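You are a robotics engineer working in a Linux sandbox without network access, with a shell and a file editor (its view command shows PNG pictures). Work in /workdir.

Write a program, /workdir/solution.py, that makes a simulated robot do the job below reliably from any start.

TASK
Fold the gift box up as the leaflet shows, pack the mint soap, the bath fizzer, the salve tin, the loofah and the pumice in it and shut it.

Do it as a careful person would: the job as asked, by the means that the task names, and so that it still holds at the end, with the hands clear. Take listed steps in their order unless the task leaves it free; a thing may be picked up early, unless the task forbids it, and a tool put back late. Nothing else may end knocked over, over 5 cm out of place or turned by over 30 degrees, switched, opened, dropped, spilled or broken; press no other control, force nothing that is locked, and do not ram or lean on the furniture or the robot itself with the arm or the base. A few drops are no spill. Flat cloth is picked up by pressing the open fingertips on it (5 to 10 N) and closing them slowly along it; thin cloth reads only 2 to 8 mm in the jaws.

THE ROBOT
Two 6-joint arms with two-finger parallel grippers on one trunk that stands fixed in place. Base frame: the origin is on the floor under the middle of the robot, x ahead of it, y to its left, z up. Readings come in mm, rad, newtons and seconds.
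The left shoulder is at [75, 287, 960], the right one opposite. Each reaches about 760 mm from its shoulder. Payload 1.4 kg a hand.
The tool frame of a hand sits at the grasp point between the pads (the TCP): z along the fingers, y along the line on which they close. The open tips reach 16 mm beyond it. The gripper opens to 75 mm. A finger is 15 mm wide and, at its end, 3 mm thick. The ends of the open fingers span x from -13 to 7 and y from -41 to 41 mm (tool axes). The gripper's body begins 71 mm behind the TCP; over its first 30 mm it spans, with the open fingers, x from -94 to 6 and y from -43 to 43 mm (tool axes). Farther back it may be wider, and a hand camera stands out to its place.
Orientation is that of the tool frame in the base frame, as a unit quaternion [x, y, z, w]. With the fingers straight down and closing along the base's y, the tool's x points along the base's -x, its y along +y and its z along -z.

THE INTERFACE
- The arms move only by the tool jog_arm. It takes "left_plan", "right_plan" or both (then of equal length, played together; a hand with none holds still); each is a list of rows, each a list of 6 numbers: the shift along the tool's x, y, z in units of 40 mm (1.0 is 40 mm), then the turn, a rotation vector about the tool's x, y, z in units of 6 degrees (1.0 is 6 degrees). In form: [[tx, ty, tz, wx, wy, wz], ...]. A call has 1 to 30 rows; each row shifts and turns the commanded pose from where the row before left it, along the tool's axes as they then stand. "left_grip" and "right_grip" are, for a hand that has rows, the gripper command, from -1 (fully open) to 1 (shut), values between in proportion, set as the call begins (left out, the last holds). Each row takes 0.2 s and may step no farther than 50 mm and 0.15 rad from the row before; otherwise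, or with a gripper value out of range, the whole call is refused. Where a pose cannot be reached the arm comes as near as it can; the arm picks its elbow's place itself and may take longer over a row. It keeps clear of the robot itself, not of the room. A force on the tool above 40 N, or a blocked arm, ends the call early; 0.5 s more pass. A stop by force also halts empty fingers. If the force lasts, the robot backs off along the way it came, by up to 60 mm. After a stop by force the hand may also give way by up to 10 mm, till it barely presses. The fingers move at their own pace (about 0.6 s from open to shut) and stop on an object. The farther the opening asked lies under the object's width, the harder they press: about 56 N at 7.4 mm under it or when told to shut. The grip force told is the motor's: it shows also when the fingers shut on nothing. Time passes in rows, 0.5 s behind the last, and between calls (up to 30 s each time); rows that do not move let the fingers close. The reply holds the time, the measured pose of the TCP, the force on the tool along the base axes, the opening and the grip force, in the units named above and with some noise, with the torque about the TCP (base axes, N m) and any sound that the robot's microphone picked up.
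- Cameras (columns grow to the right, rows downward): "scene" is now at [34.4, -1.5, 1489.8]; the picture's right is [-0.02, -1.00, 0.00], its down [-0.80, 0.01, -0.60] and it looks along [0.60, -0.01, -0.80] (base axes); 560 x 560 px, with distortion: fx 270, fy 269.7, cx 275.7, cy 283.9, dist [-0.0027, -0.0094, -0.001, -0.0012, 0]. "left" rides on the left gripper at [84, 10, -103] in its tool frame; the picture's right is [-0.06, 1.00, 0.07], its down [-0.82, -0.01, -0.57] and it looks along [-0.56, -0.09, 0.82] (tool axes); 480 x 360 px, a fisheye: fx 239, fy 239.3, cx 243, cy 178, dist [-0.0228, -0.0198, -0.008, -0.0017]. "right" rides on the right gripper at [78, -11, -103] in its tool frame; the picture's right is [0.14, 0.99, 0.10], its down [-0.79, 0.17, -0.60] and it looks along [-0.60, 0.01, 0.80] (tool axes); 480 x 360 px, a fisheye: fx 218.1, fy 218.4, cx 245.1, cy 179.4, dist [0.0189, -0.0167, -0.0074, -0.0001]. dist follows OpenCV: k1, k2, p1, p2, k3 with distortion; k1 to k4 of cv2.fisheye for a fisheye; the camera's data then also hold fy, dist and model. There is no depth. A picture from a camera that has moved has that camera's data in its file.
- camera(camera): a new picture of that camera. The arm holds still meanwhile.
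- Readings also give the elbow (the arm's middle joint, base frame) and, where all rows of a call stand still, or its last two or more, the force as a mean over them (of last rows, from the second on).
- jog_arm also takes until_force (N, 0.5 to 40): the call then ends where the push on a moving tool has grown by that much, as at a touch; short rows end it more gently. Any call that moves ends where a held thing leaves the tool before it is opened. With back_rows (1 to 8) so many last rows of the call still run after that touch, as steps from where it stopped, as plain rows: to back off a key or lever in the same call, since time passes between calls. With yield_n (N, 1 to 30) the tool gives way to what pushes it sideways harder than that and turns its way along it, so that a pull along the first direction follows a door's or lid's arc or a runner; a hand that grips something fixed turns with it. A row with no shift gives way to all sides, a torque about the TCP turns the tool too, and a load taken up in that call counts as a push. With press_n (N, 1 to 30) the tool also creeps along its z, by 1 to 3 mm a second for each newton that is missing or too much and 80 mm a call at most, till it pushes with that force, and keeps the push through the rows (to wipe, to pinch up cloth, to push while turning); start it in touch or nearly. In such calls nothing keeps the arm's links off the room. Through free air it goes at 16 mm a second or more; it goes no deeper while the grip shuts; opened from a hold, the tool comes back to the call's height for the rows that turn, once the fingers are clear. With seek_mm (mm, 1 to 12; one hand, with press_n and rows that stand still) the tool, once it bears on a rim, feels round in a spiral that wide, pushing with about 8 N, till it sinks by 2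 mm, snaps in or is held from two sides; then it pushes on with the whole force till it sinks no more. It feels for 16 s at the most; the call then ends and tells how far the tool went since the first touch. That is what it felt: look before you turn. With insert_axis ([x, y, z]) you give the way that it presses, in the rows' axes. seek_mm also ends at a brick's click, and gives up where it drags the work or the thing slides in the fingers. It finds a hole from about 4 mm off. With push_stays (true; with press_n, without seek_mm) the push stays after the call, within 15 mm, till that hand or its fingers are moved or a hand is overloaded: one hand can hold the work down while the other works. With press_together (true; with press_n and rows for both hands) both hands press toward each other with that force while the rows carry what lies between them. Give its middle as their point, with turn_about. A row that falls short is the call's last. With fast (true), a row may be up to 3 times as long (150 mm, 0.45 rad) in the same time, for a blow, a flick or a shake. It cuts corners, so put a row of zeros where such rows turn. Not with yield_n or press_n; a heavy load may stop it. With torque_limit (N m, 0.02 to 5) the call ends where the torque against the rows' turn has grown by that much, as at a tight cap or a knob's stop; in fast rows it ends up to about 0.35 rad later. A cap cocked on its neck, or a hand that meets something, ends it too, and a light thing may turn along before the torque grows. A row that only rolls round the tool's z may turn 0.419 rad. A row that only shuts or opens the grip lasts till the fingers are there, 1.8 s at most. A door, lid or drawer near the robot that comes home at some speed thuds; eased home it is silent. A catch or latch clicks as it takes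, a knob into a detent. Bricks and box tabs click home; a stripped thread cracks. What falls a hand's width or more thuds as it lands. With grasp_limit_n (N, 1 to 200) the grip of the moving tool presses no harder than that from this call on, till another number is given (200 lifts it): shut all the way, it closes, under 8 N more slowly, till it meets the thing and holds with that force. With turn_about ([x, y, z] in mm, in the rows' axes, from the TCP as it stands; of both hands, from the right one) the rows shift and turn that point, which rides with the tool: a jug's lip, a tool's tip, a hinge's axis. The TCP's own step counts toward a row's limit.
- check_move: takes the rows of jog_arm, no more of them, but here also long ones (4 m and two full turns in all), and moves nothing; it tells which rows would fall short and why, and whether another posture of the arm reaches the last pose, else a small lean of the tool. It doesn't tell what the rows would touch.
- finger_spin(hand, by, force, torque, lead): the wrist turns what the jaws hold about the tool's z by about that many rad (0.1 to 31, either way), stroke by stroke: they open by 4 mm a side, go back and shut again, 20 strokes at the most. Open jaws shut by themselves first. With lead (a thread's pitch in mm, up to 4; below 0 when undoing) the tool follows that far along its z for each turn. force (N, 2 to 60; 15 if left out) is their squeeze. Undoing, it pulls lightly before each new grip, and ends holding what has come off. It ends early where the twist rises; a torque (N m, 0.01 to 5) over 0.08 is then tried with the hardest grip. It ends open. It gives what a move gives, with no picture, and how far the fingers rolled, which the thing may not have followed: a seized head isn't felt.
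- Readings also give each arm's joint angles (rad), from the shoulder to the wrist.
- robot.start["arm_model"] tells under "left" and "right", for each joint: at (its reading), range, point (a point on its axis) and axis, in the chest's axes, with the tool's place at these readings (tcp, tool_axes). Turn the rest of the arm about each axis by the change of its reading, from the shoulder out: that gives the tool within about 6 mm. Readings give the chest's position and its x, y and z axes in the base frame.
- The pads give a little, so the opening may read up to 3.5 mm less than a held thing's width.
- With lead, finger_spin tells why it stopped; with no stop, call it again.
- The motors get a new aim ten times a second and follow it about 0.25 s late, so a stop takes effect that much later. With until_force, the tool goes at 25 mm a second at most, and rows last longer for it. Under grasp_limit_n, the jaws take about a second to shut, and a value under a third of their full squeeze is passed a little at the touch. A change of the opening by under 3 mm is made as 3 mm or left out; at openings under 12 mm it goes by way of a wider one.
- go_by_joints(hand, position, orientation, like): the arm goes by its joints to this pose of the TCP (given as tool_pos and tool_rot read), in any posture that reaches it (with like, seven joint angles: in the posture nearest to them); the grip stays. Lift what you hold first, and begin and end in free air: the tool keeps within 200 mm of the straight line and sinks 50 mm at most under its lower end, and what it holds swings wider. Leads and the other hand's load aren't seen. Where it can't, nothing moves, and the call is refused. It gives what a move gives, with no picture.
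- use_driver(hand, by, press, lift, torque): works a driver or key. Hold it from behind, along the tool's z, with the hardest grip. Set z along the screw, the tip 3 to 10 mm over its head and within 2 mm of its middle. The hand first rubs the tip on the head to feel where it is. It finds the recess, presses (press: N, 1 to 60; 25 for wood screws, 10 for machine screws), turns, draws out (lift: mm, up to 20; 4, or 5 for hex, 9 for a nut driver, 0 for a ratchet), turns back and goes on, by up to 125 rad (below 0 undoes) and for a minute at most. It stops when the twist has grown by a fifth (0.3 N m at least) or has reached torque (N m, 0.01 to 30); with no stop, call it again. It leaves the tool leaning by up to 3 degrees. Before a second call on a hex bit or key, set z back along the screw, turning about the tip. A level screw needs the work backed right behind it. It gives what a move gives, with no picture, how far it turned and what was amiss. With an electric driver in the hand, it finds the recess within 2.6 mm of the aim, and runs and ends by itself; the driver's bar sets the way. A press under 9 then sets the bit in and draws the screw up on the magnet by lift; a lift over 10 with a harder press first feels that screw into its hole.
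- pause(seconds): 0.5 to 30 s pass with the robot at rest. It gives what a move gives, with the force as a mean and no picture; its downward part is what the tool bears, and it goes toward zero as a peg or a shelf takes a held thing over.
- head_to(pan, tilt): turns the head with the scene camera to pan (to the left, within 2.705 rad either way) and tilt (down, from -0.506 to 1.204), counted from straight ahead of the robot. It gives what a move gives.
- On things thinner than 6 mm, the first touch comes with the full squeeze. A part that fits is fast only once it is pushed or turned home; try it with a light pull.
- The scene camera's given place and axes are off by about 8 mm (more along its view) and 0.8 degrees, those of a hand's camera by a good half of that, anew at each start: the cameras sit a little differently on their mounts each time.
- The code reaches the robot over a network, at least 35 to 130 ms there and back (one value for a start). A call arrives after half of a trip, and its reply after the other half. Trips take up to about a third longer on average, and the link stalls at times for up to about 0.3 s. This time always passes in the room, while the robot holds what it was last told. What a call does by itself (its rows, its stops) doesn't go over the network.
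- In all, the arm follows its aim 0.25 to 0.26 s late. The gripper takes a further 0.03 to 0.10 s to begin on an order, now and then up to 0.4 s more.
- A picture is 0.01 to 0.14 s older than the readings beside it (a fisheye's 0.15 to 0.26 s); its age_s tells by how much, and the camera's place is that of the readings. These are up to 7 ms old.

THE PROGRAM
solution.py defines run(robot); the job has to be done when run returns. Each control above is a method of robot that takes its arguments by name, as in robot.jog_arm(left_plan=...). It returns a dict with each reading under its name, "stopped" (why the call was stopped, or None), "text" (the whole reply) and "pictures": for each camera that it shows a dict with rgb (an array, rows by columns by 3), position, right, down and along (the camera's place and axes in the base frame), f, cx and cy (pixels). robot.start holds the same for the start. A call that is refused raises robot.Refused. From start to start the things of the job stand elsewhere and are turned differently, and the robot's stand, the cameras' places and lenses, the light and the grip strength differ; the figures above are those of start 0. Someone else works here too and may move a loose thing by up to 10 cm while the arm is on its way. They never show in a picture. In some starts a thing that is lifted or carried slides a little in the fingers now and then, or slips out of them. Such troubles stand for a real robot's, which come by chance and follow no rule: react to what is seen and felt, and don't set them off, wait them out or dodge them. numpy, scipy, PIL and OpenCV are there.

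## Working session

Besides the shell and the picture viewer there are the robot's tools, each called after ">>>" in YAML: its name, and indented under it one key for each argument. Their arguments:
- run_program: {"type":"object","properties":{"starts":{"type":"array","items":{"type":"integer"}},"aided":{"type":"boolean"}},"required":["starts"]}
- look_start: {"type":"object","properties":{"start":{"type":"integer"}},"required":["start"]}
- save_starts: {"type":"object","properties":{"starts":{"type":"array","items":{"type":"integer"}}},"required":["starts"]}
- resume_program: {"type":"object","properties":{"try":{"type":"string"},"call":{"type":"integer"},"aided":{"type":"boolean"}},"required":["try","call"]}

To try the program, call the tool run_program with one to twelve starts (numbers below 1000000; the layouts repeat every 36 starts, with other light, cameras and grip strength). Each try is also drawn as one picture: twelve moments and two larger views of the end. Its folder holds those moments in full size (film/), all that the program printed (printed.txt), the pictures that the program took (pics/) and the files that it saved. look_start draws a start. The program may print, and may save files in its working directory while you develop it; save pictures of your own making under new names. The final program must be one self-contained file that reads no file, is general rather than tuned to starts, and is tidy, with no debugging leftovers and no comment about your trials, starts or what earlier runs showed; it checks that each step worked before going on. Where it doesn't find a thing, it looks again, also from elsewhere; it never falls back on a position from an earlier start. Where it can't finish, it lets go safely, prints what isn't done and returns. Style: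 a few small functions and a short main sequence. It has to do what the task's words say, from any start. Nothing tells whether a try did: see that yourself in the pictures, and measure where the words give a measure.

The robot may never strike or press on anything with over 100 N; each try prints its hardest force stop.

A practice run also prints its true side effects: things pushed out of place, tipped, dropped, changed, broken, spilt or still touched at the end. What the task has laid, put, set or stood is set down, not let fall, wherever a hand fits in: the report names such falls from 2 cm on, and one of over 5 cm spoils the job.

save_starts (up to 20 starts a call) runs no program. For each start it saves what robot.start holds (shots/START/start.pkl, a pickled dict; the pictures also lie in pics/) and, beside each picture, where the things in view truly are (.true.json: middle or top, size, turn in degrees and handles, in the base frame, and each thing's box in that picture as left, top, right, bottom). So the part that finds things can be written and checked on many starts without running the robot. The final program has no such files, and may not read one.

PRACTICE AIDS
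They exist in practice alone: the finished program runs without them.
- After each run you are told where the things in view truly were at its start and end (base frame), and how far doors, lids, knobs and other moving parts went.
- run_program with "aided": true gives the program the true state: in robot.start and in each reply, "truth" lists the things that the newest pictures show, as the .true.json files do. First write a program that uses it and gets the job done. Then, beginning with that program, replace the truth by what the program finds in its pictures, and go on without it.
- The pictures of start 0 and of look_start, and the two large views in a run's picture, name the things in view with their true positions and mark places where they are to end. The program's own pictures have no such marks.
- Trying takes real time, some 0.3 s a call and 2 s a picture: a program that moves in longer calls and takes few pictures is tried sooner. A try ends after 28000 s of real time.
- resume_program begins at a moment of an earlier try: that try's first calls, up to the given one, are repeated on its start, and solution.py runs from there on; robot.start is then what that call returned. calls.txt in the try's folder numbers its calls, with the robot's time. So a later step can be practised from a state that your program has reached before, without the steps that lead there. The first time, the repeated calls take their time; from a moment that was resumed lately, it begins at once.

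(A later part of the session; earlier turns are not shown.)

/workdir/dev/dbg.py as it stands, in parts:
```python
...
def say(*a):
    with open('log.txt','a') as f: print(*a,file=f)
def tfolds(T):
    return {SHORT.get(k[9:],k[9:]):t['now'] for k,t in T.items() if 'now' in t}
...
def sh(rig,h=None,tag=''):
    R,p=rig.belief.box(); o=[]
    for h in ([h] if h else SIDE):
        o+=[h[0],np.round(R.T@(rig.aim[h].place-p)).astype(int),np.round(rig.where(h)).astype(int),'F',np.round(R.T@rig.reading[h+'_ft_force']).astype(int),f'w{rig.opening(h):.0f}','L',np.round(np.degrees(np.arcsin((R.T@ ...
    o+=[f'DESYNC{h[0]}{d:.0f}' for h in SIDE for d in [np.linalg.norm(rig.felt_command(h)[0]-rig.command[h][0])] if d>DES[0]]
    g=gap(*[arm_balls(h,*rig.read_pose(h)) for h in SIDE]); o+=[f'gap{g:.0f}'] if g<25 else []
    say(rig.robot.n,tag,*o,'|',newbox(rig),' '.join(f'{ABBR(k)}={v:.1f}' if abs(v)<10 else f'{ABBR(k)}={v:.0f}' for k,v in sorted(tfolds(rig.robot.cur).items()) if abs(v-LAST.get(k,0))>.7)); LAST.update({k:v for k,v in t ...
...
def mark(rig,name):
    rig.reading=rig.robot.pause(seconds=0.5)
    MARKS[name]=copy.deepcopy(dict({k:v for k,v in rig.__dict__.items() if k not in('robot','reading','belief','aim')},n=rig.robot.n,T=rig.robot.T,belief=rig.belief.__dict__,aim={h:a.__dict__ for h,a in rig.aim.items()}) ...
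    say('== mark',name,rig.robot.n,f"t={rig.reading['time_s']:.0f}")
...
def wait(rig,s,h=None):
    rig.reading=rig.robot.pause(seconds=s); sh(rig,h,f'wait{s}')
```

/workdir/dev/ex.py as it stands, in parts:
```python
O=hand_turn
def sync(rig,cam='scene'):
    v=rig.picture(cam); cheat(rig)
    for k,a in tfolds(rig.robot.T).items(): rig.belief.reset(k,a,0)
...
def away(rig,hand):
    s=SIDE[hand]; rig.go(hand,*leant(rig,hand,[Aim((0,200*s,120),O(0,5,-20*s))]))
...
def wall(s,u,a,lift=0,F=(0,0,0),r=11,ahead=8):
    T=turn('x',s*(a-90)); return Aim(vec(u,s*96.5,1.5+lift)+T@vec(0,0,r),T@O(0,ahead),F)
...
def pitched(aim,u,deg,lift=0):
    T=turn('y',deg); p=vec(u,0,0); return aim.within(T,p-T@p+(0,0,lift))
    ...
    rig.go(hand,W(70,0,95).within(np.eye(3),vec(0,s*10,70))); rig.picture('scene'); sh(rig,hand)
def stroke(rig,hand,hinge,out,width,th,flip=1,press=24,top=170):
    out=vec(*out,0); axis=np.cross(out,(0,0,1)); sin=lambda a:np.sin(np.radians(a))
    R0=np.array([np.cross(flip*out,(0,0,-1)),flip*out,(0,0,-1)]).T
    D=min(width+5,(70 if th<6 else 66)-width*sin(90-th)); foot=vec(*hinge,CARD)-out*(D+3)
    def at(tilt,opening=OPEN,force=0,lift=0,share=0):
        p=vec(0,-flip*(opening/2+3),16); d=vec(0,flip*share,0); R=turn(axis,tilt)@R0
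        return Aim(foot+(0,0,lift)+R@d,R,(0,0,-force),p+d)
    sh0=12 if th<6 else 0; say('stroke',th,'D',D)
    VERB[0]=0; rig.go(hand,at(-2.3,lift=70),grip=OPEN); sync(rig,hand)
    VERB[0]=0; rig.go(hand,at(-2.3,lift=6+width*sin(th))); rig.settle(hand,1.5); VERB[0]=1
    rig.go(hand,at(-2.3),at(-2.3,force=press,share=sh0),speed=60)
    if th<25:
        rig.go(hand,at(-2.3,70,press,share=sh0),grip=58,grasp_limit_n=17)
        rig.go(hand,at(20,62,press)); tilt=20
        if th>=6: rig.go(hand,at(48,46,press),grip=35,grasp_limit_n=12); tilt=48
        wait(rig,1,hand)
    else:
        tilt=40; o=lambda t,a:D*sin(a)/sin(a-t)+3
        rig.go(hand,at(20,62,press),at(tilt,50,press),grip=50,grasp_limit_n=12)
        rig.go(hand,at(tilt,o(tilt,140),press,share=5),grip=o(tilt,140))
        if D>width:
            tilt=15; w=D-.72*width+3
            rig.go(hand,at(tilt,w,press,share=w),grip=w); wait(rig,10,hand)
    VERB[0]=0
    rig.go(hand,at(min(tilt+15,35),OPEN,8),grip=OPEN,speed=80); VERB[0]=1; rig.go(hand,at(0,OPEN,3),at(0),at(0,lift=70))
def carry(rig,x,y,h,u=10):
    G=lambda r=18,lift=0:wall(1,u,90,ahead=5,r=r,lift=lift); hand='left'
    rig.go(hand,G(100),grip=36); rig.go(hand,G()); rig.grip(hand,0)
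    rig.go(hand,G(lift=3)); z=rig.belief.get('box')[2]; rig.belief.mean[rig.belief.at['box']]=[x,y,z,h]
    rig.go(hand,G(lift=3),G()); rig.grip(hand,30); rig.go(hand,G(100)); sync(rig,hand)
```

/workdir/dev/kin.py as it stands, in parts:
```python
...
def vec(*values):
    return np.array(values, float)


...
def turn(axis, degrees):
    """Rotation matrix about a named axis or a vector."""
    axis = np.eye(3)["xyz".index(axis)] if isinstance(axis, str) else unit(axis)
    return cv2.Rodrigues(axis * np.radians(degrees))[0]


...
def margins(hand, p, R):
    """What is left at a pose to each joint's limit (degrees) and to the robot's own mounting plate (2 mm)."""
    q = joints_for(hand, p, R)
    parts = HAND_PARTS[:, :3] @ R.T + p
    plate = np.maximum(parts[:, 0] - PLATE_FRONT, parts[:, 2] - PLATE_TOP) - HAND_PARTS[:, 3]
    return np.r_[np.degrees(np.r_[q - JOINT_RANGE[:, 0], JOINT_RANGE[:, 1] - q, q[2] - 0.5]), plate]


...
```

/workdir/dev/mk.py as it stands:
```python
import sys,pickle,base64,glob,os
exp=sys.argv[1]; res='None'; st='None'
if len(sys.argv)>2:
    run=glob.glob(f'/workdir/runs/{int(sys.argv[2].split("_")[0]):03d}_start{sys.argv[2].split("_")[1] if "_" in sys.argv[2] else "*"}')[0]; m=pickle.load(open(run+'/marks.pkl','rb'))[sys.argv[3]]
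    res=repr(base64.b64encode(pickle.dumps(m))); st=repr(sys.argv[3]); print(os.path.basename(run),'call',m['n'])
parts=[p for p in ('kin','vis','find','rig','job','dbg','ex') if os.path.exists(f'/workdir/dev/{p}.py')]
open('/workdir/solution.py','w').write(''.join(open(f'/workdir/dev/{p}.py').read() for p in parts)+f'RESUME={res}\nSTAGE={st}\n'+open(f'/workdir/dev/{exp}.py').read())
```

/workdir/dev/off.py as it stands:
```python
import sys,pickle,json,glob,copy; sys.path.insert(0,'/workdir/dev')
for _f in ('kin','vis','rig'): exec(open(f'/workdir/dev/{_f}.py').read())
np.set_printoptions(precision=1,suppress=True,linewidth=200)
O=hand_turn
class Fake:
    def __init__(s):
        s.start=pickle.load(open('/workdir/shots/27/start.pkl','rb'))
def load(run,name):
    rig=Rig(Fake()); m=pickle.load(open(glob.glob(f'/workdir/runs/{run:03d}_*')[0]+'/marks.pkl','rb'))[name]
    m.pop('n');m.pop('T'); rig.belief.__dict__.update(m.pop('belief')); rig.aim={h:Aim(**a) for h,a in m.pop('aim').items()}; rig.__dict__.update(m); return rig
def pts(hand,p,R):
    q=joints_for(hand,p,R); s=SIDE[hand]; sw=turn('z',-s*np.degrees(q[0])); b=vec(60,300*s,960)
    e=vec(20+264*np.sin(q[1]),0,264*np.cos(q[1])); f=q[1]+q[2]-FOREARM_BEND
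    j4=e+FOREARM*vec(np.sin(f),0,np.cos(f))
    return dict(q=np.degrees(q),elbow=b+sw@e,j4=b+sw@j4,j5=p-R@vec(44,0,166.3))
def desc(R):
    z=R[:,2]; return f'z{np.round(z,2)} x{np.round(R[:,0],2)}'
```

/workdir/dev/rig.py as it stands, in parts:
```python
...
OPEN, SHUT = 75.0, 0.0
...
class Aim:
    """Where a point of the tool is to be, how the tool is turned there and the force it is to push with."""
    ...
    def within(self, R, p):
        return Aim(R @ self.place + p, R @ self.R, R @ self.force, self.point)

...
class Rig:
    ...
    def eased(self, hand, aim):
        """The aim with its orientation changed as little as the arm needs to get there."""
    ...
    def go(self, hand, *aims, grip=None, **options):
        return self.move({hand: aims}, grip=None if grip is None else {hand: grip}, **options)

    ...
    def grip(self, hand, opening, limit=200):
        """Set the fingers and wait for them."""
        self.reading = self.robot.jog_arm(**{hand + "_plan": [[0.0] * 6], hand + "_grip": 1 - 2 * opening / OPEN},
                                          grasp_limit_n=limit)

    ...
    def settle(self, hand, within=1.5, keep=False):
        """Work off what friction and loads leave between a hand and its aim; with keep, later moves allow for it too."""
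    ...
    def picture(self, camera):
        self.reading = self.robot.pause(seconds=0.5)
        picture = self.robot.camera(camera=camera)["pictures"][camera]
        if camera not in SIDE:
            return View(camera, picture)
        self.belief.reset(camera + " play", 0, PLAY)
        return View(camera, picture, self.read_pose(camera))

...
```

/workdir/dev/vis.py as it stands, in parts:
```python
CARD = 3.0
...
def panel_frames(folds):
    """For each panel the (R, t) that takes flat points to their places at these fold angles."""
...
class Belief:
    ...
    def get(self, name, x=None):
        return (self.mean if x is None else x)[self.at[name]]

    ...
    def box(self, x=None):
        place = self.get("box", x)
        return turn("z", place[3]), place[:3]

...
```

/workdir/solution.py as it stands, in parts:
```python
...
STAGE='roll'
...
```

```bash
cd /workdir
python3 - <<'E'
s=open('/workdir/dev/ex.py').read()
a=s.index('def stroke('); b=s.index('def carry(')
s=s[:a]+'''def stroke(rig,hand,hinge,out,width,th,flip=1,press=24,top=170):
    out=vec(*out,0); axis=np.cross(out,(0,0,1)); sin=lambda a:np.sin(np.radians(a))
    R0=np.array([np.cross(flip*out,(0,0,-1)),flip*out,(0,0,-1)]).T
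    D=70-width*sin(90-th) if th<25 else 2 if th<55 else min(width+5,66-width*sin(90-th)); foot=vec(*hinge,CARD)-out*(D+3)
    def at(tilt,opening=OPEN,force=0,lift=0,share=0):
        p=vec(0,-flip*(opening/2+3),16); d=vec(0,flip*share,0); R=turn(axis,tilt)@R0
        return Aim(foot+(0,0,lift)+R@d,R,(0,0,-force),p+d)
    sh0=12 if th<6 else 0; say('stroke',th,'D',round(D))
    VERB[0]=0; rig.go(hand,at(-2.3,lift=70),grip=OPEN); sync(rig,hand)
    rig.go(hand,at(-2.3,lift=6+width*sin(th))); rig.settle(hand,1.5)
    if 25<=th<55:
        rig.go(hand,at(-8,56,lift=7),grip=56); VERB[0]=1
        rig.go(hand,at(-15,30,lift=8),at(-15,3,lift=2),at(-15,3,3,lift=2),grip=0,grasp_limit_n=40); rig.grip(hand,0,40)
        rig.go(hand,at(0,3,5),at(50,3,6)); wait(rig,1,hand); VERB[0]=0
        rig.go(hand,at(0,3,3),at(0,3)); rig.grip(hand,30); VERB[0]=1
        rig.go(hand,at(0,3,lift=70)); return
    rig.go(hand,at(-2.3),at(-2.3,force=press,share=sh0),speed=60)
    if th<25:
        rig.go(hand,at(-2.3,70,press,share=sh0),grip=50,grasp_limit_n=17); VERB[0]=1
        rig.go(hand,at(30,56,press)); tilt=30; wait(rig,1,hand)
    else:
        tilt=35; o=lambda t,a:D*sin(a)/sin(a-t)+3; VERB[0]=1
        rig.go(hand,at(20,62,press),at(tilt,o(tilt,140),press,share=5),grip=o(tilt,140),grasp_limit_n=12)
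        tilt=15; w=D-.72*width+3
        rig.go(hand,at(tilt,w,press,share=w),grip=w); wait(rig,10,hand)
    VERB[0]=0
    rig.go(hand,at(min(tilt+15,35),OPEN,8),grip=OPEN,speed=80); VERB[0]=1; rig.go(hand,at(0,OPEN,3),at(0),at(0,lift=70))
'''+s[b:]
open('/workdir/dev/ex.py','w').write(s)
E
cat > dev/e12.py <<'E'
def main(rig):
    h='left'; DES[0]=60
    if STAGE=='flap':
        for k in range(3):
            th=tfolds(rig.robot.T)['right wing']
            if th>90: break
            stroke(rig,h,(205,-91.5),(0,-1),40.8,th,-1)
        mark(rig,'wings')
        G=lambda r=18,lift=0:wall(1,10,90,ahead=38,r=r,lift=lift)
        VERB[0]=0; carry(rig,335,190,0); VERB[0]=1
        rig.go(h,G(100),G()); rig.grip(h,0)
        rig.go(h,pitched(G(),76.5,35,1),pitched(G(),76.5,72,1)); wait(rig,8,h)
        rig.go(h,pitched(G(),76.5,30,1),G()); rig.grip(h,30); rig.go(h,G(100))
        away(rig,h); sync(rig,'scene'); sh(rig,h)
        mark(rig,'back')
    b0=tfolds(rig.robot.T)['back']
    V=lambda r=18,F=0:wall(-1,-45,90,ahead=25,r=r,F=(0,0,-F))
    def P(b,l,lean=10,off=0,F=0,D=0,r=252,lift=0):
        R,t=panel_frames({'back':b,'lid':l})['lid']; Rh=O(0,lean)
        if b+l-90<lean: return Aim(R@vec(270,25,0)+t+(off,0,lift),Rh,(-F,0,-D),(6,0,-2))
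        return Aim(R@vec(r,25,0)+t+(off,0,lift),Rh,R@vec(0,0,F)-(0,0,D),(3,0,16))
    if STAGE!='half':
        rig.go('right',V(100),V(),grip=36); rig.grip('right',0); rig.go('right',V(F=5))
        rig.go(h,P(b0,0,off=15,lift=70),P(b0,0,off=15),grip=0)
        rig.go(h,*[P(b,0,F=3) for b in np.linspace(b0+5,60,3)],speed=80)
        rig.go(h,P(75,0,F=2),P(90,0,F=1.5),speed=80)
        rig.go(h,P(90,12,F=1.5),P(90,25,F=1.5,D=2),speed=80)
        rig.go('right',V()); rig.grip('right',30); rig.go('right',V(90).within(np.eye(3),vec(-20,-10,0))); away(rig,'right'); rig.picture('right'); sh(rig,h)
        mark(rig,'half')
    for l in (40,55,68,76,83):
        rig.go(h,P(89,l,F=1.5,D=1),speed=60)
    rig.go(h,P(90,90,D=5)); rig.go(h,P(90,90,D=15)); rig.picture('right'); wait(rig,3,h)
    rig.go(h,P(90,90)); rig.go(h,P(90,90,lift=80)); wait(rig,3,h); rig.picture('right'); sh(rig,h)
E
python3 dev/mk.py e12 58_27 flap
```

```text
058_start27 call 431
```

>>> resume_program:
  try: "058_start27"
  call: 431
  aided: true

```text
start 27: the program ran to its end; ended at 768 s after 75 calls; force stops 1, the hardest at 40 N; side effects: none; picture: runs/059_start27/film.png
truly, at the start (base frame, mm): gift box middle [368.0, 120.0, 733.0], turned -84.0 degrees; mint soap middle [384.0, -274.0, 752.0], turned 57.0 degrees; gift box inside top [370.0, 121.0, 735.0], turned -84.0 degrees; bath fizzer middle [412.0, -210.0, 752.0], turned -143.0 degrees; salve tin middle [305.0, -267.0, 752.0], turned -82.0 degrees; loofah middle [333.0, -169.0, 753.0]; pumice middle [378.0, -97.0, 753.0], turned 0.0 degrees; gift box front wall middle [267.0, 110.0, 733.0], turned to -0.0 degrees (shut 90.0, open 0.0); gift box wall top middle [240.0, 107.0, 733.0], turned to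 -0.0 degrees (shut 90.0, open 0.0); gift box inner wall middle [212.0, 104.0, 733.0], turned to -0.0 degrees (shut 90.0, open 0.0); treats board middle [362.0, -198.0, 736.0], turned 159.0 degrees; gift box right front ear middle [279.0, -11.0, 733.0], turned to -0.0 degrees (shut 90.0, open 0.0); gift box right side middle [381.0, 0.0, 733.0], turned to 0.0 degrees (shut 90.0, open 0.0); gift box left front ear middle [253.0, 230.0, 733.0], turned to -0.0 degrees (shut 90.0, open 0.0); gift box left side middle [355.0, 241.0, 733.0], turned to 0.0 degrees (shut 90.0, open 0.0); gift box back wall middle [469.0, 131.0, 733.0], turned to -0.0 degrees (shut 90.0, open 0.0)
truly, at the end (base frame, mm): gift box middle [285.0, 173.0, 733.0], turned -108.0 degrees; mint soap middle [384.0, -274.0, 752.0], turned 57.0 degrees; gift box inside top [287.0, 173.0, 735.0], turned -108.0 degrees; bath fizzer middle [412.0, -210.0, 752.0], turned -143.0 degrees; salve tin middle [305.0, -267.0, 752.0], turned -82.0 degrees; loofah middle [333.0, -169.0, 753.0]; pumice middle [378.0, -97.0, 753.0], turned 0.0 degrees; gift box wall top middle [215.0, 197.0, 782.0], turned to 89.3 degrees (shut 90.0, open 0.0); gift box right side middle [255.0, 82.0, 758.0], turned to 90.4 degrees (shut 90.0, open 0.0); gift box inner wall middle [219.0, 195.0, 758.0], turned to 89.9 degrees (shut 90.0, open 0.0); gift box front wall middle [212.0, 198.0, 758.0], turned to 89.4 degrees (shut 90.0, open 0.0); gift box left side middle [315.0, 265.0, 758.0], turned to 89.2 degrees (shut 90.0, open 0.0); gift box right back ear middle [338.0, 83.0, 758.0], turned to 77.8 degrees (shut 90.0, open 0.0); gift box left back ear middle [378.0, 216.0, 758.0], turned to 85.8 degrees (shut 90.0, open 0.0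); gift box back wall middle [381.0, 142.0, 737.0], turned to 8.4 degrees (shut 90.0, open 0.0); gift box right lid wing middle [444.0, 26.0, 768.0], turned to 97.2 degrees (shut 90.0, open 0.0)
truly, parts that move: gift box front wall turns from 90 (shut) to 0 (open) degrees: -0 at the start, -0 to 89.4 on the way, 89.4 at the end; gift box wall top turns from 90 (shut) to 0 (open) degrees: -0 at the start, -0 to 89.4 on the way, 89.3 at the end; gift box inner wall turns from 90 (shut) to 0 (open) degrees: -0 at the start, -0 to 89.9 on the way, 89.9 at the end; gift box right front ear turns from 90 (shut) to 0 (open) degrees: -0 at the start, -0 to -0 on the way, -0 at the end; gift box right side turns from 90 (shut) to 0 (open) degrees: 0 at the start, 0 to 91.6 on the way, 90.4 at the end; gift box left front ear turns from 90 (shut) to 0 (open) degrees: -0 at the start, -0 to -0 on the way, -0 at the end; gift box left side turns from 90 (shut) to 0 (open) degrees: 0 at the start, 0 to 91.1 on the way, 89.2 at the end; gift box back wall turns from 90 (shut) to 0 (open) degrees: -0 at the start, -1.5 to 35.3 on the way, 8.4 at the end
```

```bash
cd /workdir && dev/L
```

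```text
stroke 41.1 D 2
439 l [205 -86 5] [210 -97 11] F [5 -4 4] w9 L [1 14] | [1 -4 -1] -1.6 flap=99 lbe=86 lw=102 rbe=87 rs=90 rw=64
441 l [205 -86 3] [226 -83 29] F [-5 -5 22] w5 L [3 -42] | [11 -13 16] 2.4 tilt8 back=-1.5 flap=98 lid=-3.3 rw=119
442 wait1 l [205 -86 3] [226 -83 29] F [-2 -5 23] w5 L [3 -42] | [11 -13 16] 2.4 tilt7 
445 l [205 -86 73] [205 -85 67] F [-1 1 -2] w30 L [0 1] | [3 3 -1] -0.6 back=-0.0 flap=96 lid=0.0 rw=67
stroke 67.1 D 46
452 l [205 -47 6] [211 -50 5] F [-5 -4 27] w40 L [1 -33] | [2 -2 -1] -0.6 flap=86 rw=116
453 l [205 -61 8] [211 -65 7] F [-2 1 23] w20 L [1 -16] | rw=164
454 wait10 l [205 -61 8] [211 -65 7] F [0 -1 22] w20 L [1 -16] | 
456 l [205 -43 73] [205 -44 69] F [0 1 -1] w75 L [0 0] | rw=98
== mark wings 457 t=694
467 l [10 96 20] [12 95 20] F [0 0 3] w30 L [19 -10] | front=89 inner=90 ls=91 top=89
469 l [74 96 70] [76 93 72] F [-8 0 1] w2 L [-26 0] | [59 -6 65] -1.6 tilt47 back=35 ls=89 rbe=86
470 wait8 l [74 96 70] [77 95 73] F [-2 0 1] w2 L [-26 0] | 
471 l [10 96 20] [14 99 20] F [4 -1 2] w2 L [19 -9] | [-24 7 3] -18.6 tilt2 back=14
473 l [10 96 102] [10 95 99] F [-2 0 -1] w30 L [17 -9] | [-24 7 -1] -18.6 
474 l [0 200 120] [0 199 119] F [-2 -2 0] w30 L [5 -20] | 
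476 l [-35 189 120] [-35 188 119] F [-1 -1 0] w30 L [11 -17] | [2 -2 -1] -0.6 
== mark back 477 t=726
478 r [-45 -97 20] [-47 -96 26] F [0 3 0] w36 L [-26 -11] | [5 -3 4] 0.4 tilt4 back=11 rbe=78
480 r [-45 -97 20] [-44 -71 38] F [0 0 8] w3 L [-26 -5] | [26 14 9] -11.6 tilt6 back=3.2 rs=92 rw=97
481 l [280 25 44] [287 25 62] F [1 0 0] w0 L [12 0] gap-22 | [29 16 5] -10.6 tilt3 flap=82 lid=-2.3
482 l [175 25 168] [155 23 164] F [4 0 1] w0 L [5 0] gap-11 | [28 17 5] -10.6 tilt3 
 !! 483 left hand out of reach, approached as far as the arm can row 4 (row 4: the arm would meet the other arm; short by 5.0 mm and 0.0 rad)
483 l [123 24 185] [123 24 185] F [5 0 2] w0 L [9 0] gap-8 | [28 17 5] -11.6 tilt3 
 !! 484 left hand out of reach, approached as far as the arm can row 1 (row 1: the arm would meet the other arm; short by 13.0 mm and 0.0 rad)
484 l [123 24 185] [123 24 185] F [3 0 1] w0 L [9 0] gap-8 | 
 !! 485 right hand out of reach, approached as far as the arm can row 1 (row 1: the arm would meet the other arm; short by 22.0 mm and 0.052 rad)
485 r [-35 -69 46] [-35 -69 46] F [-1 -1 10] w4 L [-26 -5] gap-8 | 
 !! 486 stopped stopped in row 1 (right hand): the force on the tool passed its limit at 40 N (the readings are from after the stop); the commanded pose is now the measured one
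 !! 487 right hand out of reach, approached as far as the arm can row 1 (row 1: the arm would meet the other arm; short by 46.0 mm and 0.14 rad)
487 r [-35 -74 33] [-35 -74 33] F [0 2 0] w30 L [-26 -7] gap-5 | [30 16 -1] -11.6 back=6.3 rs=90
488 r [0 -200 120] [0 -200 121] F [1 5 0] w30 L [5 19] | [22 -29 -1] 0.4 back=8.6 lid=-1.4
490 l [123 24 185] [121 23 185] F [0 0 0] w0 L [9 0] | 
== mark half 491 t=747
492 l [-1 25 150] [-16 24 147] F [1 0 1] w0 L [6 0] | 
493 l [-24 25 126] [-38 26 125] F [2 0 0] w0 L [7 0] | 
494 l [-38 25 102] [-50 26 101] F [0 -1 1] w0 L [7 0] | 
495 l [-44 25 85] [-50 26 84] F [-4 1 1] w0 L [-1 0] | 
496 l [-47 25 70] [-49 26 68] F [-2 0 1] w0 L [-12 0] | 
497 l [-50 25 52] [-45 27 48] F [-3 -1 1] w0 L [-12 -7] | 
498 l [-50 25 52] [-27 29 34] F [-3 -1 1] w0 L [-7 -7] | 
501 wait3 l [-50 25 52] [-27 29 34] F [0 0 1] w0 L [-7 -7] | 
502 l [-50 25 52] [-54 26 53] F [2 0 -2] w0 L [-14 -7] | [19 -30 -1] 1.4 
503 l [-50 25 132] [-51 27 134] F [5 0 1] w0 L [10 0] | 
504 wait3 l [-50 25 132] [-52 27 134] F [1 0 0] w0 L [10 0] | 
506 l [-50 25 132] [-52 27 134] F [0 0 -1] w0 L [10 0] | 
```

```bash
cd /workdir && cat > /tmp/t.py <<'E'
exec(open('/workdir/dev/off.py').read())
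exec(open('/workdir/dev/ex.py').read())
rig=load(59,'back'); print(rig.belief.get('box'))
a=wall(-1,-45,90,ahead=25,r=18).within(*rig.belief.box()); print(a.place,desc(a.R)); print(margins('right',a.place-a.R@a.point,a.R))
e=rig.eased('right',a); print(desc(e.R),margins('right',e.place-e.R@e.point,e.R))
E
python3 /tmp/t.py; dev/F 059 5 6 7
```

```text
[276.6 207.3 732.3 -19.4]
[202.  131.3 751.8] z[ 0.4 -0.1 -0.9] x[-0.8  0.3 -0.4]
[ 224.4  141.4   73.7  141.7  112.9  214.5   96.5   64.6   99.3   34.3   63.2   21.5   47.  -104.9  -46.   -16.4   -6.6    7.5   51.5   32.9   -6.6  -25.2]
z[-0.5 -0.1 -0.9] x[-0.7  0.6  0.4] [205.6 160.9  45.7 166.7  65.2 209.2 115.4  45.1 127.3   9.3 110.8  26.7  19.    7.1  68.   99.4 114.9  46.  137.  107.9  89.5  60.3]
['00_389s', '01_410s', '02_455s', '03_480s', '04_505s', '05_533s', '06_592s', '07_623s', '08_656s', '09_693s', '10_764s', '11_768s']
```

```bash
cd /workdir && python3 - <<'E'
s=open('/workdir/dev/e12.py').read()
s=s.replace("""        mark(rig,'wings')
""","""        mark(rig,'wings')
    if STAGE in('flap','wings'):
""").replace("carry(rig,335,190,0); VERB[0]=1","carry(rig,385,190,0); VERB[0]=1; say(rig.belief.get('box'))").replace("76.5,72,1","76.5,66,1").replace("wall(-1,-45,90,ahead=25","wall(-1,-45,90,ahead=20")
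open('/workdir/dev/e12.py','w').write(s)
E
python3 dev/mk.py e12 59_27 wings
```

```text
059_start27 call 457
```

>>> resume_program:
  try: "059_start27"
  call: 457
  aided: true

```text
start 27: the program ran to its end; ended at 766 s after 49 calls; force stops 0; side effects: none; picture: runs/060_start27/film.png
truly, at the start (base frame, mm): gift box middle [368.0, 120.0, 733.0], turned -84.0 degrees; mint soap middle [384.0, -274.0, 752.0], turned 57.0 degrees; gift box inside top [370.0, 121.0, 735.0], turned -84.0 degrees; bath fizzer middle [412.0, -210.0, 752.0], turned -143.0 degrees; salve tin middle [305.0, -267.0, 752.0], turned -82.0 degrees; loofah middle [333.0, -169.0, 753.0]; pumice middle [378.0, -97.0, 753.0], turned 0.0 degrees; gift box front wall middle [267.0, 110.0, 733.0], turned to -0.0 degrees (shut 90.0, open 0.0); gift box wall top middle [240.0, 107.0, 733.0], turned to -0.0 degrees (shut 90.0, open 0.0); gift box inner wall middle [212.0, 104.0, 733.0], turned to -0.0 degrees (shut 90.0, open 0.0); treats board middle [362.0, -198.0, 736.0], turned 159.0 degrees; gift box right front ear middle [279.0, -11.0, 733.0], turned to -0.0 degrees (shut 90.0, open 0.0); gift box right side middle [381.0, 0.0, 733.0], turned to 0.0 degrees (shut 90.0, open 0.0); gift box left front ear middle [253.0, 230.0, 733.0], turned to -0.0 degrees (shut 90.0, open 0.0); gift box left side middle [355.0, 241.0, 733.0], turned to 0.0 degrees (shut 90.0, open 0.0); gift box back wall middle [469.0, 131.0, 733.0], turned to -0.0 degrees (shut 90.0, open 0.0)
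truly, at the end (base frame, mm): gift box middle [191.0, 134.0, 733.0], turned -72.0 degrees; mint soap middle [384.0, -274.0, 752.0], turned 57.0 degrees; gift box inside top [193.0, 135.0, 735.0], turned -72.0 degrees; bath fizzer middle [412.0, -210.0, 752.0], turned -143.0 degrees; salve tin middle [305.0, -267.0, 752.0], turned -82.0 degrees; loofah middle [333.0, -169.0, 753.0]; pumice middle [378.0, -97.0, 753.0], turned 0.0 degrees; gift box left lid wing middle [331.0, 273.0, 809.0], turned to 101.5 degrees (shut 90.0, open 0.0); gift box lid flap middle [412.0, 207.0, 842.0], turned to 98.0 degrees (shut 90.0, open 0.0); gift box lid middle [364.0, 191.0, 792.0], turned to -0.8 degrees (shut 90.0, open 0.0); gift box right lid wing middle [387.0, 103.0, 810.0], turned to 92.0 degrees (shut 90.0, open 0.0); gift box back wall middle [284.0, 165.0, 745.0], turned to 29.5 degrees (shut 90.0, open 0.0); gift box left back ear middle [241.0, 223.0, 757.0], turned to 86.8 degrees (shut 90.0, open 0.0); gift box right back ear middle [283.0, 93.0, 757.0], turned to 87.5 degrees (shut 90.0, open 0.0); gift box right side middle [221.0, 43.0, 758.0], turned to 91.6 degrees (shut 90.0, open 0.0); gift box left side middle [161.0, 226.0, 758.0], turned to 90.6 degrees (shut 90.0, open 0.0)
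truly, parts that move: gift box front wall turns from 90 (shut) to 0 (open) degrees: -0 at the start, -0 to 89.4 on the way, 89.4 at the end; gift box wall top turns from 90 (shut) to 0 (open) degrees: -0 at the start, -0 to 89.3 on the way, 89.3 at the end; gift box inner wall turns from 90 (shut) to 0 (open) degrees: -0 at the start, -0 to 89.8 on the way, 89.8 at the end; gift box right front ear turns from 90 (shut) to 0 (open) degrees: -0 at the start, -0 to -0 on the way, -0 at the end; gift box right side turns from 90 (shut) to 0 (open) degrees: 0 at the start, 0 to 91.6 on the way, 91.6 at the end; gift box left front ear turns from 90 (shut) to 0 (open) degrees: -0 at the start, -0 to 89.6 on the way, 89.6 at the end; gift box left side turns from 90 (shut) to 0 (open) degrees: 0 at the start, 0 to 90.6 on the way, 90.6 at the end; gift box back wall turns from 90 (shut) to 0 (open) degrees: -0 at the start, -1.5 to 48.9 on the way, 29.5 at the end
```

```bash
cd /workdir && dev/L
```

```text
[354.5 195.3 732.3 -1.4]
467 l [10 96 20] [12 95 20] F [0 -1 4] w30 L [38 0] | [2 -2 -1] -0.6 front=89 inner=90 lbe=86 lfe=90 ls=91 rbe=87 rs=90 top=89
469 l [67 97 70] [69 95 73] F [-6 1 1] w2 L [-19 0] | [53 -5 70] -0.6 tilt57 back=48 lbe=88 lw=102
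470 wait8 l [67 97 70] [69 95 74] F [-2 1 0] w2 L [-19 0] | 
471 l [10 96 20] [12 96 19] F [2 0 3] w2 L [38 0] | [2 -3 0] -0.6 back=20 lbe=86
473 l [10 96 102] [9 96 98] F [0 1 -5] w30 L [38 0] | [2 -3 -1] -0.6 
474 l [0 200 120] [0 199 119] F [-4 -2 -1] w30 L [5 -20] | rw=98
476 l [0 201 120] [0 200 119] F [-2 -1 1] w30 L [5 -20] | [1 -2 -1] -0.6 
== mark back 477 t=726
478 r [-45 -96 20] [-46 -96 24] F [-1 -1 2] w36 L [11 0] | 
480 r [-45 -96 20] [-47 -97 22] F [2 3 5] w2 L [11 0] | [3 -1 -1] -1.6 
481 l [274 25 66] [275 24 69] F [1 0 1] w0 L [25 -2] | flap=85
482 l [175 25 168] [171 27 170] F [0 2 1] w0 L [9 0] | [2 -1 -1] -1.6 flap=94 lid=11 rbe=88
483 l [78 25 195] [73 28 192] F [3 0 1] w0 L [8 0] gap11 | rbe=89
 !! 484 left hand out of reach, approached as far as the arm can row 5 (row 5: the arm would meet the other arm; short by 4.0 mm and 0.0 rad)
484 l [61 31 190] [61 31 190] F [7 1 5] w0 L [17 1] gap9 | [-6 0 -1] 1.4 lid=12 rs=91 rw=99
 !! 485 right hand out of reach, approached as far as the arm can row 1 (row 1: the arm would meet the other arm; short by 19.0 mm and 0.052 rad)
485 r [-53 -98 38] [-53 -98 38] F [-1 1 6] w2 L [11 0] gap10 | 
 !! 486 right hand out of reach, approached as far as the arm can row 1 (row 1: the arm can't take that pose from this posture; short by 0.0 mm and 0.07 rad)
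487 r [-65 -107 92] [-63 -100 92] F [-3 -5 -1] w30 L [7 4] gap1 | [-148 -59 -1] 21.4 back=49 flap=98 lbe=88 lid=0.6 rbe=88 rw=92
488 r [0 -200 120] [7 -191 119] F [4 4 -1] w30 L [6 24] | [-163 -65 -1] 20.4 back=37
490 l [61 31 190] [22 30 180] F [1 2 1] w0 L [9 1] | 
== mark half 491 t=748
492 l [-1 25 150] [3 21 148] F [3 0 1] w0 L [11 -1] | 
493 l [-24 25 126] [-17 21 122] F [2 0 1] w0 L [11 -1] | 
494 l [-38 25 102] [-26 20 100] F [-1 0 1] w0 L [12 -1] | 
495 l [-44 25 85] [-30 19 84] F [1 0 2] w0 L [12 -1] | back=36 lbe=87
496 l [-47 25 70] [-30 19 69] F [-1 1 0] w0 L [12 -1] | back=34 lid=-0.4
497 l [-50 25 52] [-35 19 49] F [0 0 2] w0 L [12 -1] | [-163 -65 4] 20.4 tilt4 back=33
498 l [-50 25 52] [-46 23 37] F [-5 0 2] w0 L [10 0] DESYNCl62 | [-163 -65 6] 20.4 tilt5 back=30 rbe=88
501 wait3 l [-50 25 52] [-47 23 37] F [-1 0 0] w0 L [10 0] | [-163 -65 5] 20.4 tilt5 
502 l [-50 25 52] [-31 19 51] F [-1 1 -2] w0 L [13 -1] | [-162 -64 -1] 19.4 
503 l [-50 25 132] [-34 19 131] F [1 0 -2] w0 L [13 -1] | 
504 wait3 l [-50 25 132] [-34 19 131] F [0 -1 -1] w0 L [13 -1] | 
506 l [-50 25 132] [-34 19 131] F [1 -1 0] w0 L [13 -1] | 
```

```bash
cd /workdir && python3 - <<'E'
s=open('/workdir/dev/e12.py').read()
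s=s.replace("V=lambda r=18,F=0:wall(-1,-45,90,ahead=20,r=r,F=(0,0,-F))","V=lambda r=18,F=0:Aim((-73,-50,r+4),O(90,35),(0,0,-F))").replace("vec(270,25,0)","vec(270,40,0)").replace("vec(r,25,0)","vec(r,40,0)").replace("Rh=O(0,lean)","Rh=O(-10,lean,-8)")
s=s.replace("V(90).within(np.eye(3),vec(-20,-10,0))","V(60),V(70).within(np.eye(3),vec(0,-100,0))")
open('/workdir/dev/e12.py','w').write(s)
E
python3 dev/mk.py e12 60_27 back
```

```text
060_start27 call 477
```

>>> resume_program:
  try: "060_start27"
  call: 477
  aided: true

```text
start 27: the program ran to its end; ended at 770 s after 29 calls; force stops 0; side effects: gb front is still touched; gb lid is still touched; picture: runs/061_start27/film.png
truly, at the start (base frame, mm): gift box middle [368.0, 120.0, 733.0], turned -84.0 degrees; mint soap middle [384.0, -274.0, 752.0], turned 57.0 degrees; gift box inside top [370.0, 121.0, 735.0], turned -84.0 degrees; bath fizzer middle [412.0, -210.0, 752.0], turned -143.0 degrees; salve tin middle [305.0, -267.0, 752.0], turned -82.0 degrees; loofah middle [333.0, -169.0, 753.0]; pumice middle [378.0, -97.0, 753.0], turned 0.0 degrees; gift box front wall middle [267.0, 110.0, 733.0], turned to -0.0 degrees (shut 90.0, open 0.0); gift box wall top middle [240.0, 107.0, 733.0], turned to -0.0 degrees (shut 90.0, open 0.0); gift box inner wall middle [212.0, 104.0, 733.0], turned to -0.0 degrees (shut 90.0, open 0.0); treats board middle [362.0, -198.0, 736.0], turned 159.0 degrees; gift box right front ear middle [279.0, -11.0, 733.0], turned to -0.0 degrees (shut 90.0, open 0.0); gift box right side middle [381.0, 0.0, 733.0], turned to 0.0 degrees (shut 90.0, open 0.0); gift box left front ear middle [253.0, 230.0, 733.0], turned to -0.0 degrees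 (shut 90.0, open 0.0); gift box left side middle [355.0, 241.0, 733.0], turned to 0.0 degrees (shut 90.0, open 0.0); gift box back wall middle [469.0, 131.0, 733.0], turned to -0.0 degrees (shut 90.0, open 0.0)
truly, at the end (base frame, mm): gift box middle [121.0, 119.0, 733.0], turned -59.0 degrees; mint soap middle [384.0, -274.0, 752.0], turned 57.0 degrees; gift box inside top [122.0, 120.0, 735.0], turned -59.0 degrees; bath fizzer middle [412.0, -210.0, 752.0], turned -143.0 degrees; salve tin middle [305.0, -267.0, 752.0], turned -82.0 degrees; loofah middle [333.0, -169.0, 753.0]; pumice middle [378.0, -97.0, 753.0], turned 0.0 degrees; gift box lid flap middle [295.0, 224.0, 876.0], turned to 94.7 degrees (shut 90.0, open 0.0); gift box lid middle [265.0, 205.0, 813.0], turned to 10.3 degrees (shut 90.0, open 0.0); gift box left lid wing middle [211.0, 276.0, 827.0], turned to 101.5 degrees (shut 90.0, open 0.0); gift box right lid wing middle [301.0, 123.0, 829.0], turned to 97.7 degrees (shut 90.0, open 0.0); gift box back wall middle [204.0, 168.0, 749.0], turned to 33.1 degrees (shut 90.0, open 0.0); gift box right back ear middle [220.0, 97.0, 760.0], turned to 87.3 degrees (shut 90.0, open 0.0); gift box left back ear middle [150.0, 216.0, 758.0], turned to 86.7 degrees (shut 90.0, open 0.0); gift box right side middle [169.0, 36.0, 759.0], turned to 90.1 degrees (shut 90.0, open 0.0); treats board middle [362.0, -198.0, 736.0], turned 159.0 degrees
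truly, parts that move: gift box front wall turns from 90 (shut) to 0 (open) degrees: -0 at the start, -0 to 90.2 on the way, 89.4 at the end; gift box wall top turns from 90 (shut) to 0 (open) degrees: -0 at the start, -0 to 89.3 on the way, 88.4 at the end; gift box inner wall turns from 90 (shut) to 0 (open) degrees: -0 at the start, -0 to 91.3 on the way, 90.8 at the end; gift box right front ear turns from 90 (shut) to 0 (open) degrees: -0 at the start, -0 to -0 on the way, -0 at the end; gift box right side turns from 90 (shut) to 0 (open) degrees: 0 at the start, 0 to 90.1 on the way, 90.1 at the end; gift box left front ear turns from 90 (shut) to 0 (open) degrees: -0 at the start, -0 to -0 on the way, -0 at the end; gift box left side turns from 90 (shut) to 0 (open) degrees: 0 at the start, 0 to 90.6 on the way, 90.6 at the end; gift box back wall turns from 90 (shut) to 0 (open) degrees: -0 at the start, -1.2 to 48.3 on the way, 33.1 at the end
```

```bash
cd /workdir && dev/L
```

```text
478 r [-73 -50 22] [-73 -50 26] F [-1 -1 1] w36 L [0 35] | [1 -2 -1] -0.6 back=20 front=89 inner=90 lbe=86 ls=91 lw=102 rbe=87 rs=90 top=89
480 r [-73 -50 22] [-72 -51 25] F [2 3 4] w9 L [0 35] | [3 -2 -1] -0.6 inner=91
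481 l [274 40 66] [275 39 69] F [10 0 0] w0 L [24 -10] DESYNCl68 | flap=85 rw=98
482 l [175 40 168] [169 40 170] F [-7 2 0] w0 L [8 -10] | flap=94 lid=11
483 l [78 40 195] [73 40 192] F [7 -1 2] w0 L [7 -10] | rbe=89
484 l [25 40 166] [22 41 160] F [-2 1 -1] w0 L [7 -10] | [3 -2 0] -0.6 tilt1 front=90 lid=28 rbe=90
485 r [-73 -50 22] [-75 -50 25] F [1 1 2] w9 L [0 35] | [1 -1 0] 0.4 
487 r [-73 -150 74] [-74 -151 72] F [2 1 -1] w30 L [0 34] | [-168 -41 -1] 22.4 back=40 lid=10 rbe=88 top=88
488 r [0 -200 120] [-1 -201 121] F [2 2 0] w30 L [5 20] | 
490 l [25 40 166] [18 41 160] F [1 1 0] w0 L [7 -9] | 
== mark half 491 t=752
492 l [-1 40 150] [-10 41 144] F [2 -1 1] w0 L [6 -9] | [-195 -56 -1] 25.4 back=36
493 l [-24 40 126] [-33 42 121] F [1 0 -1] w0 L [6 -9] | [-225 -78 -1] 30.4 back=34 lid=8.9
494 l [-38 40 102] [-31 44 99] F [4 1 0] w0 L [10 -8] | [-232 -82 0] 30.4 tilt1 back=30
495 l [-44 40 85] [-24 47 88] F [2 3 4] w0 L [12 -8] | back=26
496 l [-47 40 70] [-17 49 74] F [4 2 4] w0 L [15 -7] | [-232 -83 0] 29.4 tilt1 back=21
497 l [-50 40 52] [-10 53 57] F [6 5 3] w0 L [16 -6] | back=15
498 l [-50 40 52] [-13 60 48] F [8 4 2] w0 L [16 -5] | [-234 -82 0] 31.4 tilt1 back=12 flap=95
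501 wait3 l [-50 40 52] [-13 60 48] F [7 4 3] w0 L [16 -5] | 
502 l [-50 40 52] [-11 54 57] F [3 4 1] w0 L [16 -6] | [-232 -83 0] 30.4 tilt1 back=14 lid=10
503 l [-50 40 132] [-48 44 128] F [1 -1 -1] w0 L [9 -9] | [-232 -81 -1] 32.4 tilt1 back=33
504 wait3 l [-50 40 132] [-48 44 128] F [1 0 -1] w0 L [9 -9] | 
506 l [-50 40 132] [-48 44 128] F [1 1 -1] w0 L [9 -9] | 
```

```bash
cd /workdir
python3 - <<'E'
s=open('/workdir/dev/ex.py').read()
a=s.index('def carry(')
s=s[:a]+'''def inverse(R,p): return R.T,-R.T@p
def carry(rig,x,y,h,u=10):
    hand='left'; B=rig.belief.box()
    G0=rig.eased(hand,wall(1,u,90,ahead=0,r=18).within(*B)).within(*inverse(*B)); G=lambda lift=0:G0.within(np.eye(3),vec(0,0,lift))
    rig.go(hand,G(80),grip=36); rig.go(hand,G()); rig.grip(hand,0)
    rig.go(hand,G(6)); z=rig.belief.get('box')[2]; rig.belief.mean[rig.belief.at['box']]=[x,y,z,h]
    rig.go(hand,G(6),G()); rig.grip(hand,30); rig.go(hand,G(80)); sync(rig,hand); say('carried',rig.belief.get('box'))
'''
open('/workdir/dev/ex.py','w').write(s)
E
cat > dev/e13.py <<'E'
def main(rig):
    h='left'; DES[0]=80
    if STAGE=='back':
        VERB[0]=0; carry(rig,375,170,25); away(rig,h); VERB[0]=1; mark(rig,'set')
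    b0=tfolds(rig.robot.T)['back']
    V=lambda r=18,F=0:Aim((-73,-45,r+4),O(90,30),(0,0,-F))
    K=lambda t,o,F=8,u=0,w=30:Aim((-78+u,-45,w),turn('y',-t)@O(90,30),(0,0,-F),(0,o/2,16))
    def P(b,l,lean=10,off=0,F=0,D=0,r=252,lift=0):
        R,t=panel_frames({'back':b,'lid':l})['lid']; Rh=O(-10-l*.4,lean,-8)
        if b+l-90<lean: return Aim(R@vec(270,30,0)+t+(off,0,lift),Rh,(-F,0,-D),(6,0,-2))
        return Aim(R@vec(r,30,0)+t+(off,0,lift),Rh,R@vec(0,0,F)-(0,0,D),(3,0,16))
    if STAGE!='half':
        VERB[0]=0; rig.go('right',V(100),V(),grip=36); rig.grip('right',0); rig.go('right',V(F=5))
        rig.go(h,P(b0,0,off=15,lift=70),P(b0,0,off=15),grip=0)
        rig.go(h,*[P(b,0,F=3) for b in np.linspace(b0+5,60,3)],speed=80); VERB[0]=1
        rig.go(h,P(75,0,F=2),P(90,0,F=1.5),P(90,12,F=1.5),speed=80)
        rig.go('right',K(20,16,w=27),K(50,23),grip=23); sh(rig,h)
        mark(rig,'half')
    for l in (30,45,60,70,78,84):
        rig.go(h,P(89,l,F=1.5,D=1),speed=60)
        if l in(45,70): rig.picture('right'); sh(rig,h)
    rig.go(h,P(90,90,D=5)); rig.go(h,P(90,90,D=15)); rig.picture('right'); wait(rig,3,h)
    rig.go('right',K(50,23,0),K(50,23,0,-20,50)); away(rig,'right')
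    rig.go(h,P(90,90)); rig.go(h,P(90,90,lift=80)); wait(rig,3,h); rig.picture('right'); sh(rig,h)
E
python3 dev/mk.py e13 60_27 back
```

```text
060_start27 call 477
```

>>> resume_program:
  try: "060_start27"
  call: 477
  aided: true

```text
start 27: the program ran to its end; ended at 783 s after 41 calls; force stops 1, the hardest at 40 N; side effects: none; picture: runs/062_start27/film.png
truly, at the start (base frame, mm): gift box middle [368.0, 120.0, 733.0], turned -84.0 degrees; mint soap middle [384.0, -274.0, 752.0], turned 57.0 degrees; gift box inside top [370.0, 121.0, 735.0], turned -84.0 degrees; bath fizzer middle [412.0, -210.0, 752.0], turned -143.0 degrees; salve tin middle [305.0, -267.0, 752.0], turned -82.0 degrees; loofah middle [333.0, -169.0, 753.0]; pumice middle [378.0, -97.0, 753.0], turned 0.0 degrees; gift box front wall middle [267.0, 110.0, 733.0], turned to -0.0 degrees (shut 90.0, open 0.0); gift box wall top middle [240.0, 107.0, 733.0], turned to -0.0 degrees (shut 90.0, open 0.0); gift box inner wall middle [212.0, 104.0, 733.0], turned to -0.0 degrees (shut 90.0, open 0.0); treats board middle [362.0, -198.0, 736.0], turned 159.0 degrees; gift box right front ear middle [279.0, -11.0, 733.0], turned to -0.0 degrees (shut 90.0, open 0.0); gift box right side middle [381.0, 0.0, 733.0], turned to 0.0 degrees (shut 90.0, open 0.0); gift box left front ear middle [253.0, 230.0, 733.0], turned to -0.0 degrees (shut 90.0, open 0.0); gift box left side middle [355.0, 241.0, 733.0], turned to 0.0 degrees (shut 90.0, open 0.0); gift box back wall middle [469.0, 131.0, 733.0], turned to -0.0 degrees (shut 90.0, open 0.0)
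truly, at the end (base frame, mm): gift box middle [389.0, 46.0, 733.0], turned -83.0 degrees; gift box inside top [391.0, 46.0, 735.0], turned -83.0 degrees; salve tin middle [305.0, -271.0, 752.0], turned -81.0 degrees; loofah middle [332.0, -170.0, 753.0]; pumice middle [376.0, -100.0, 753.0], turned 1.0 degrees; gift box wall top middle [316.0, 37.0, 782.0], turned to 87.8 degrees (shut 90.0, open 0.0); gift box inner wall middle [320.0, 37.0, 758.0], turned to 91.3 degrees (shut 90.0, open 0.0); gift box front wall middle [313.0, 36.0, 758.0], turned to 89.4 degrees (shut 90.0, open 0.0); gift box right front ear middle [325.0, -30.0, 758.0], turned to 89.6 degrees (shut 90.0, open 0.0); gift box right side middle [401.0, -50.0, 758.0], turned to 90.4 degrees (shut 90.0, open 0.0); gift box left side middle [377.0, 141.0, 758.0], turned to 90.6 degrees (shut 90.0, open 0.0); gift box right back ear middle [468.0, -14.0, 758.0], turned to 96.1 degrees (shut 90.0, open 0.0); gift box left lid wing middle [465.0, 144.0, 843.0], turned to 101.9 degrees (shut 90.0, open 0.0); gift box left back ear middle [452.0, 123.0, 757.0], turned to 93.5 degrees (shut 90.0, open 0.0); gift box back wall middle [482.0, 58.0, 751.0], turned to 47.4 degrees (shut 90.0, open 0.0); gift box right lid wing middle [487.0, -32.0, 843.0], turned to 97.8 degrees (shut 90.0, open 0.0)
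truly, parts that move: gift box front wall turns from 90 (shut) to 0 (open) degrees: -0 at the start, -0 to 90.3 on the way, 89.4 at the end; gift box wall top turns from 90 (shut) to 0 (open) degrees: -0 at the start, -0 to 89.3 on the way, 87.8 at the end; gift box inner wall turns from 90 (shut) to 0 (open) degrees: -0 at the start, -0 to 91.5 on the way, 91.3 at the end; gift box right front ear turns from 90 (shut) to 0 (open) degrees: -0 at the start, -0 to 89.6 on the way, 89.6 at the end; gift box right side turns from 90 (shut) to 0 (open) degrees: 0 at the start, 0 to 90.4 on the way, 90.4 at the end; gift box left front ear turns from 90 (shut) to 0 (open) degrees: -0 at the start, -0 to 89.6 on the way, 89.6 at the end; gift box left side turns from 90 (shut) to 0 (open) degrees: 0 at the start, 0 to 90.6 on the way, 90.6 at the end; gift box back wall turns from 90 (shut) to 0 (open) degrees: -0 at the start, -0 to 90.5 on the way, 47.4 at the end
```

```bash
cd /workdir && dev/L
```

```text
carried [371.7 167.5 732.3 24.6]
== mark set 488 t=739
494 l [52 30 175] [51 28 172] F [4 -1 0] w0 L [7 -10] | [2 -2 0] -0.6 flap=87 front=90 inner=92 lw=102 lid=14 rbe=90 rs=90 rw=98 top=89
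 !! 495 stopped stopped in row 2 (right hand): the force on the tool passed its limit at 40 N (the readings are from after the stop); the commanded pose is now the measured one
495 r [-86 -62 23] [-86 -62 23] F [0 0 1] w23 L [0 28] | [-20 -4 -1] 4.4 flap=93 front=89 lid=7.5 top=88
495 l [54 30 188] [54 30 188] F [0 1 0] w0 L [7 -10] | 
== mark half 496 t=756
497 l [18 30 162] [24 33 165] F [6 0 2] w0 L [8 -11] | [-27 -8 -1] 16.4 flap=94 lid=9.2
498 l [-9 30 143] [25 31 160] F [9 2 11] w0 L [13 -12] | [-28 -9 -1] 18.4 back=90 lid=9.9
500 l [-9 30 143] [24 31 160] F [7 3 9] w0 L [13 -12] | rfe=90
501 l [-30 30 117] [30 27 143] F [12 5 8] w0 L [17 -14] | [-29 -9 -1] 19.4 flap=69 lid=46
 !! 502 left hand out of reach, approached as far as the arm can row 2 (row 2: the arm would meet the other arm; short by 9.0 mm and 0.035 rad)
502 l [25 30 143] [25 30 143] F [9 3 9] w0 L [17 -13] | [-30 -9 -1] 20.4 flap=36 lid=73
504 l [25 30 143] [24 30 143] F [10 3 7] w0 L [17 -13] | 
 !! 505 left hand out of reach, approached as far as the arm can row 1 (row 1: the arm would meet the other arm; short by 6.0 mm and 0.035 rad)
505 l [24 30 143] [24 30 143] F [9 5 8] w0 L [17 -13] | 
 !! 506 left hand out of reach, approached as far as the arm can row 1 (row 1: the arm would meet the other arm; short by 9.0 mm and 0.035 rad)
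506 l [24 30 143] [24 30 143] F [9 3 8] w0 L [17 -13] | 
 !! 507 left hand out of reach, approached as far as the arm can row 1 (row 1: the arm would meet the other arm; short by 28.0 mm and 0.087 rad)
507 l [24 30 143] [24 30 143] F [10 3 7] w0 L [17 -13] | 
 !! 508 left hand out of reach, approached as far as the arm can row 1 (row 1: the arm would meet the other arm; short by 25.0 mm and 0.07 rad)
508 l [24 30 142] [24 30 142] F [9 4 8] w0 L [17 -13] | 
511 wait3 l [24 30 142] [24 30 142] F [9 3 7] w0 L [17 -13] | flap=35
512 r [-98 -45 50] [-122 -59 15] F [2 1 -5] w24 L [33 30] | [-51 -23 28] 7.4 tilt19 back=68 lbe=161 lw=115 lid=86
 !! 513 stopped stopped in row 8 (right hand): the held thing left the tool; the commanded pose is now the measured one
513 r [-109 -109 62] [-109 -109 62] F [0 0 0] w22 L [21 20] | [-32 -102 -1] -12.6 flap=-14 lbe=112 ls=91 lw=106
514 l [-50 30 52] [-25 14 74] F [1 7 13] w0 L [6 -17] | [-34 -119 -1] -17.6 lbe=95 lw=102 lid=64
515 l [-50 30 132] [-54 38 129] F [0 0 -1] w0 L [0 -11] | [-35 -118 -1] -17.6 lbe=94 rbe=96
516 wait3 l [-50 30 132] [-54 38 129] F [0 -1 -2] w0 L [0 -11] | 
518 l [-50 30 132] [-54 38 129] F [0 0 0] w0 L [0 -11] | 
```

```bash
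cd /workdir
python3 - <<'E'
s=open('/workdir/dev/e13.py').read()
s=s.replace("rig.grip('right',0); rig.go('right',V(F=5))","rig.grip('right',0,20); rig.go('right',V(F=5))").replace("rig.go('right',K(20,16,w=27),K(50,23),grip=23); sh(rig,h)","mark(rig,'up'); rig.grip('right',23); sh(rig); rig.go('right',K(20,16,w=27),K(50,23)); sh(rig,h)")
open('/workdir/dev/e13.py','w').write(s)
E
python3 dev/mk.py e13 62_27 set
```

```text
062_start27 call 488
```

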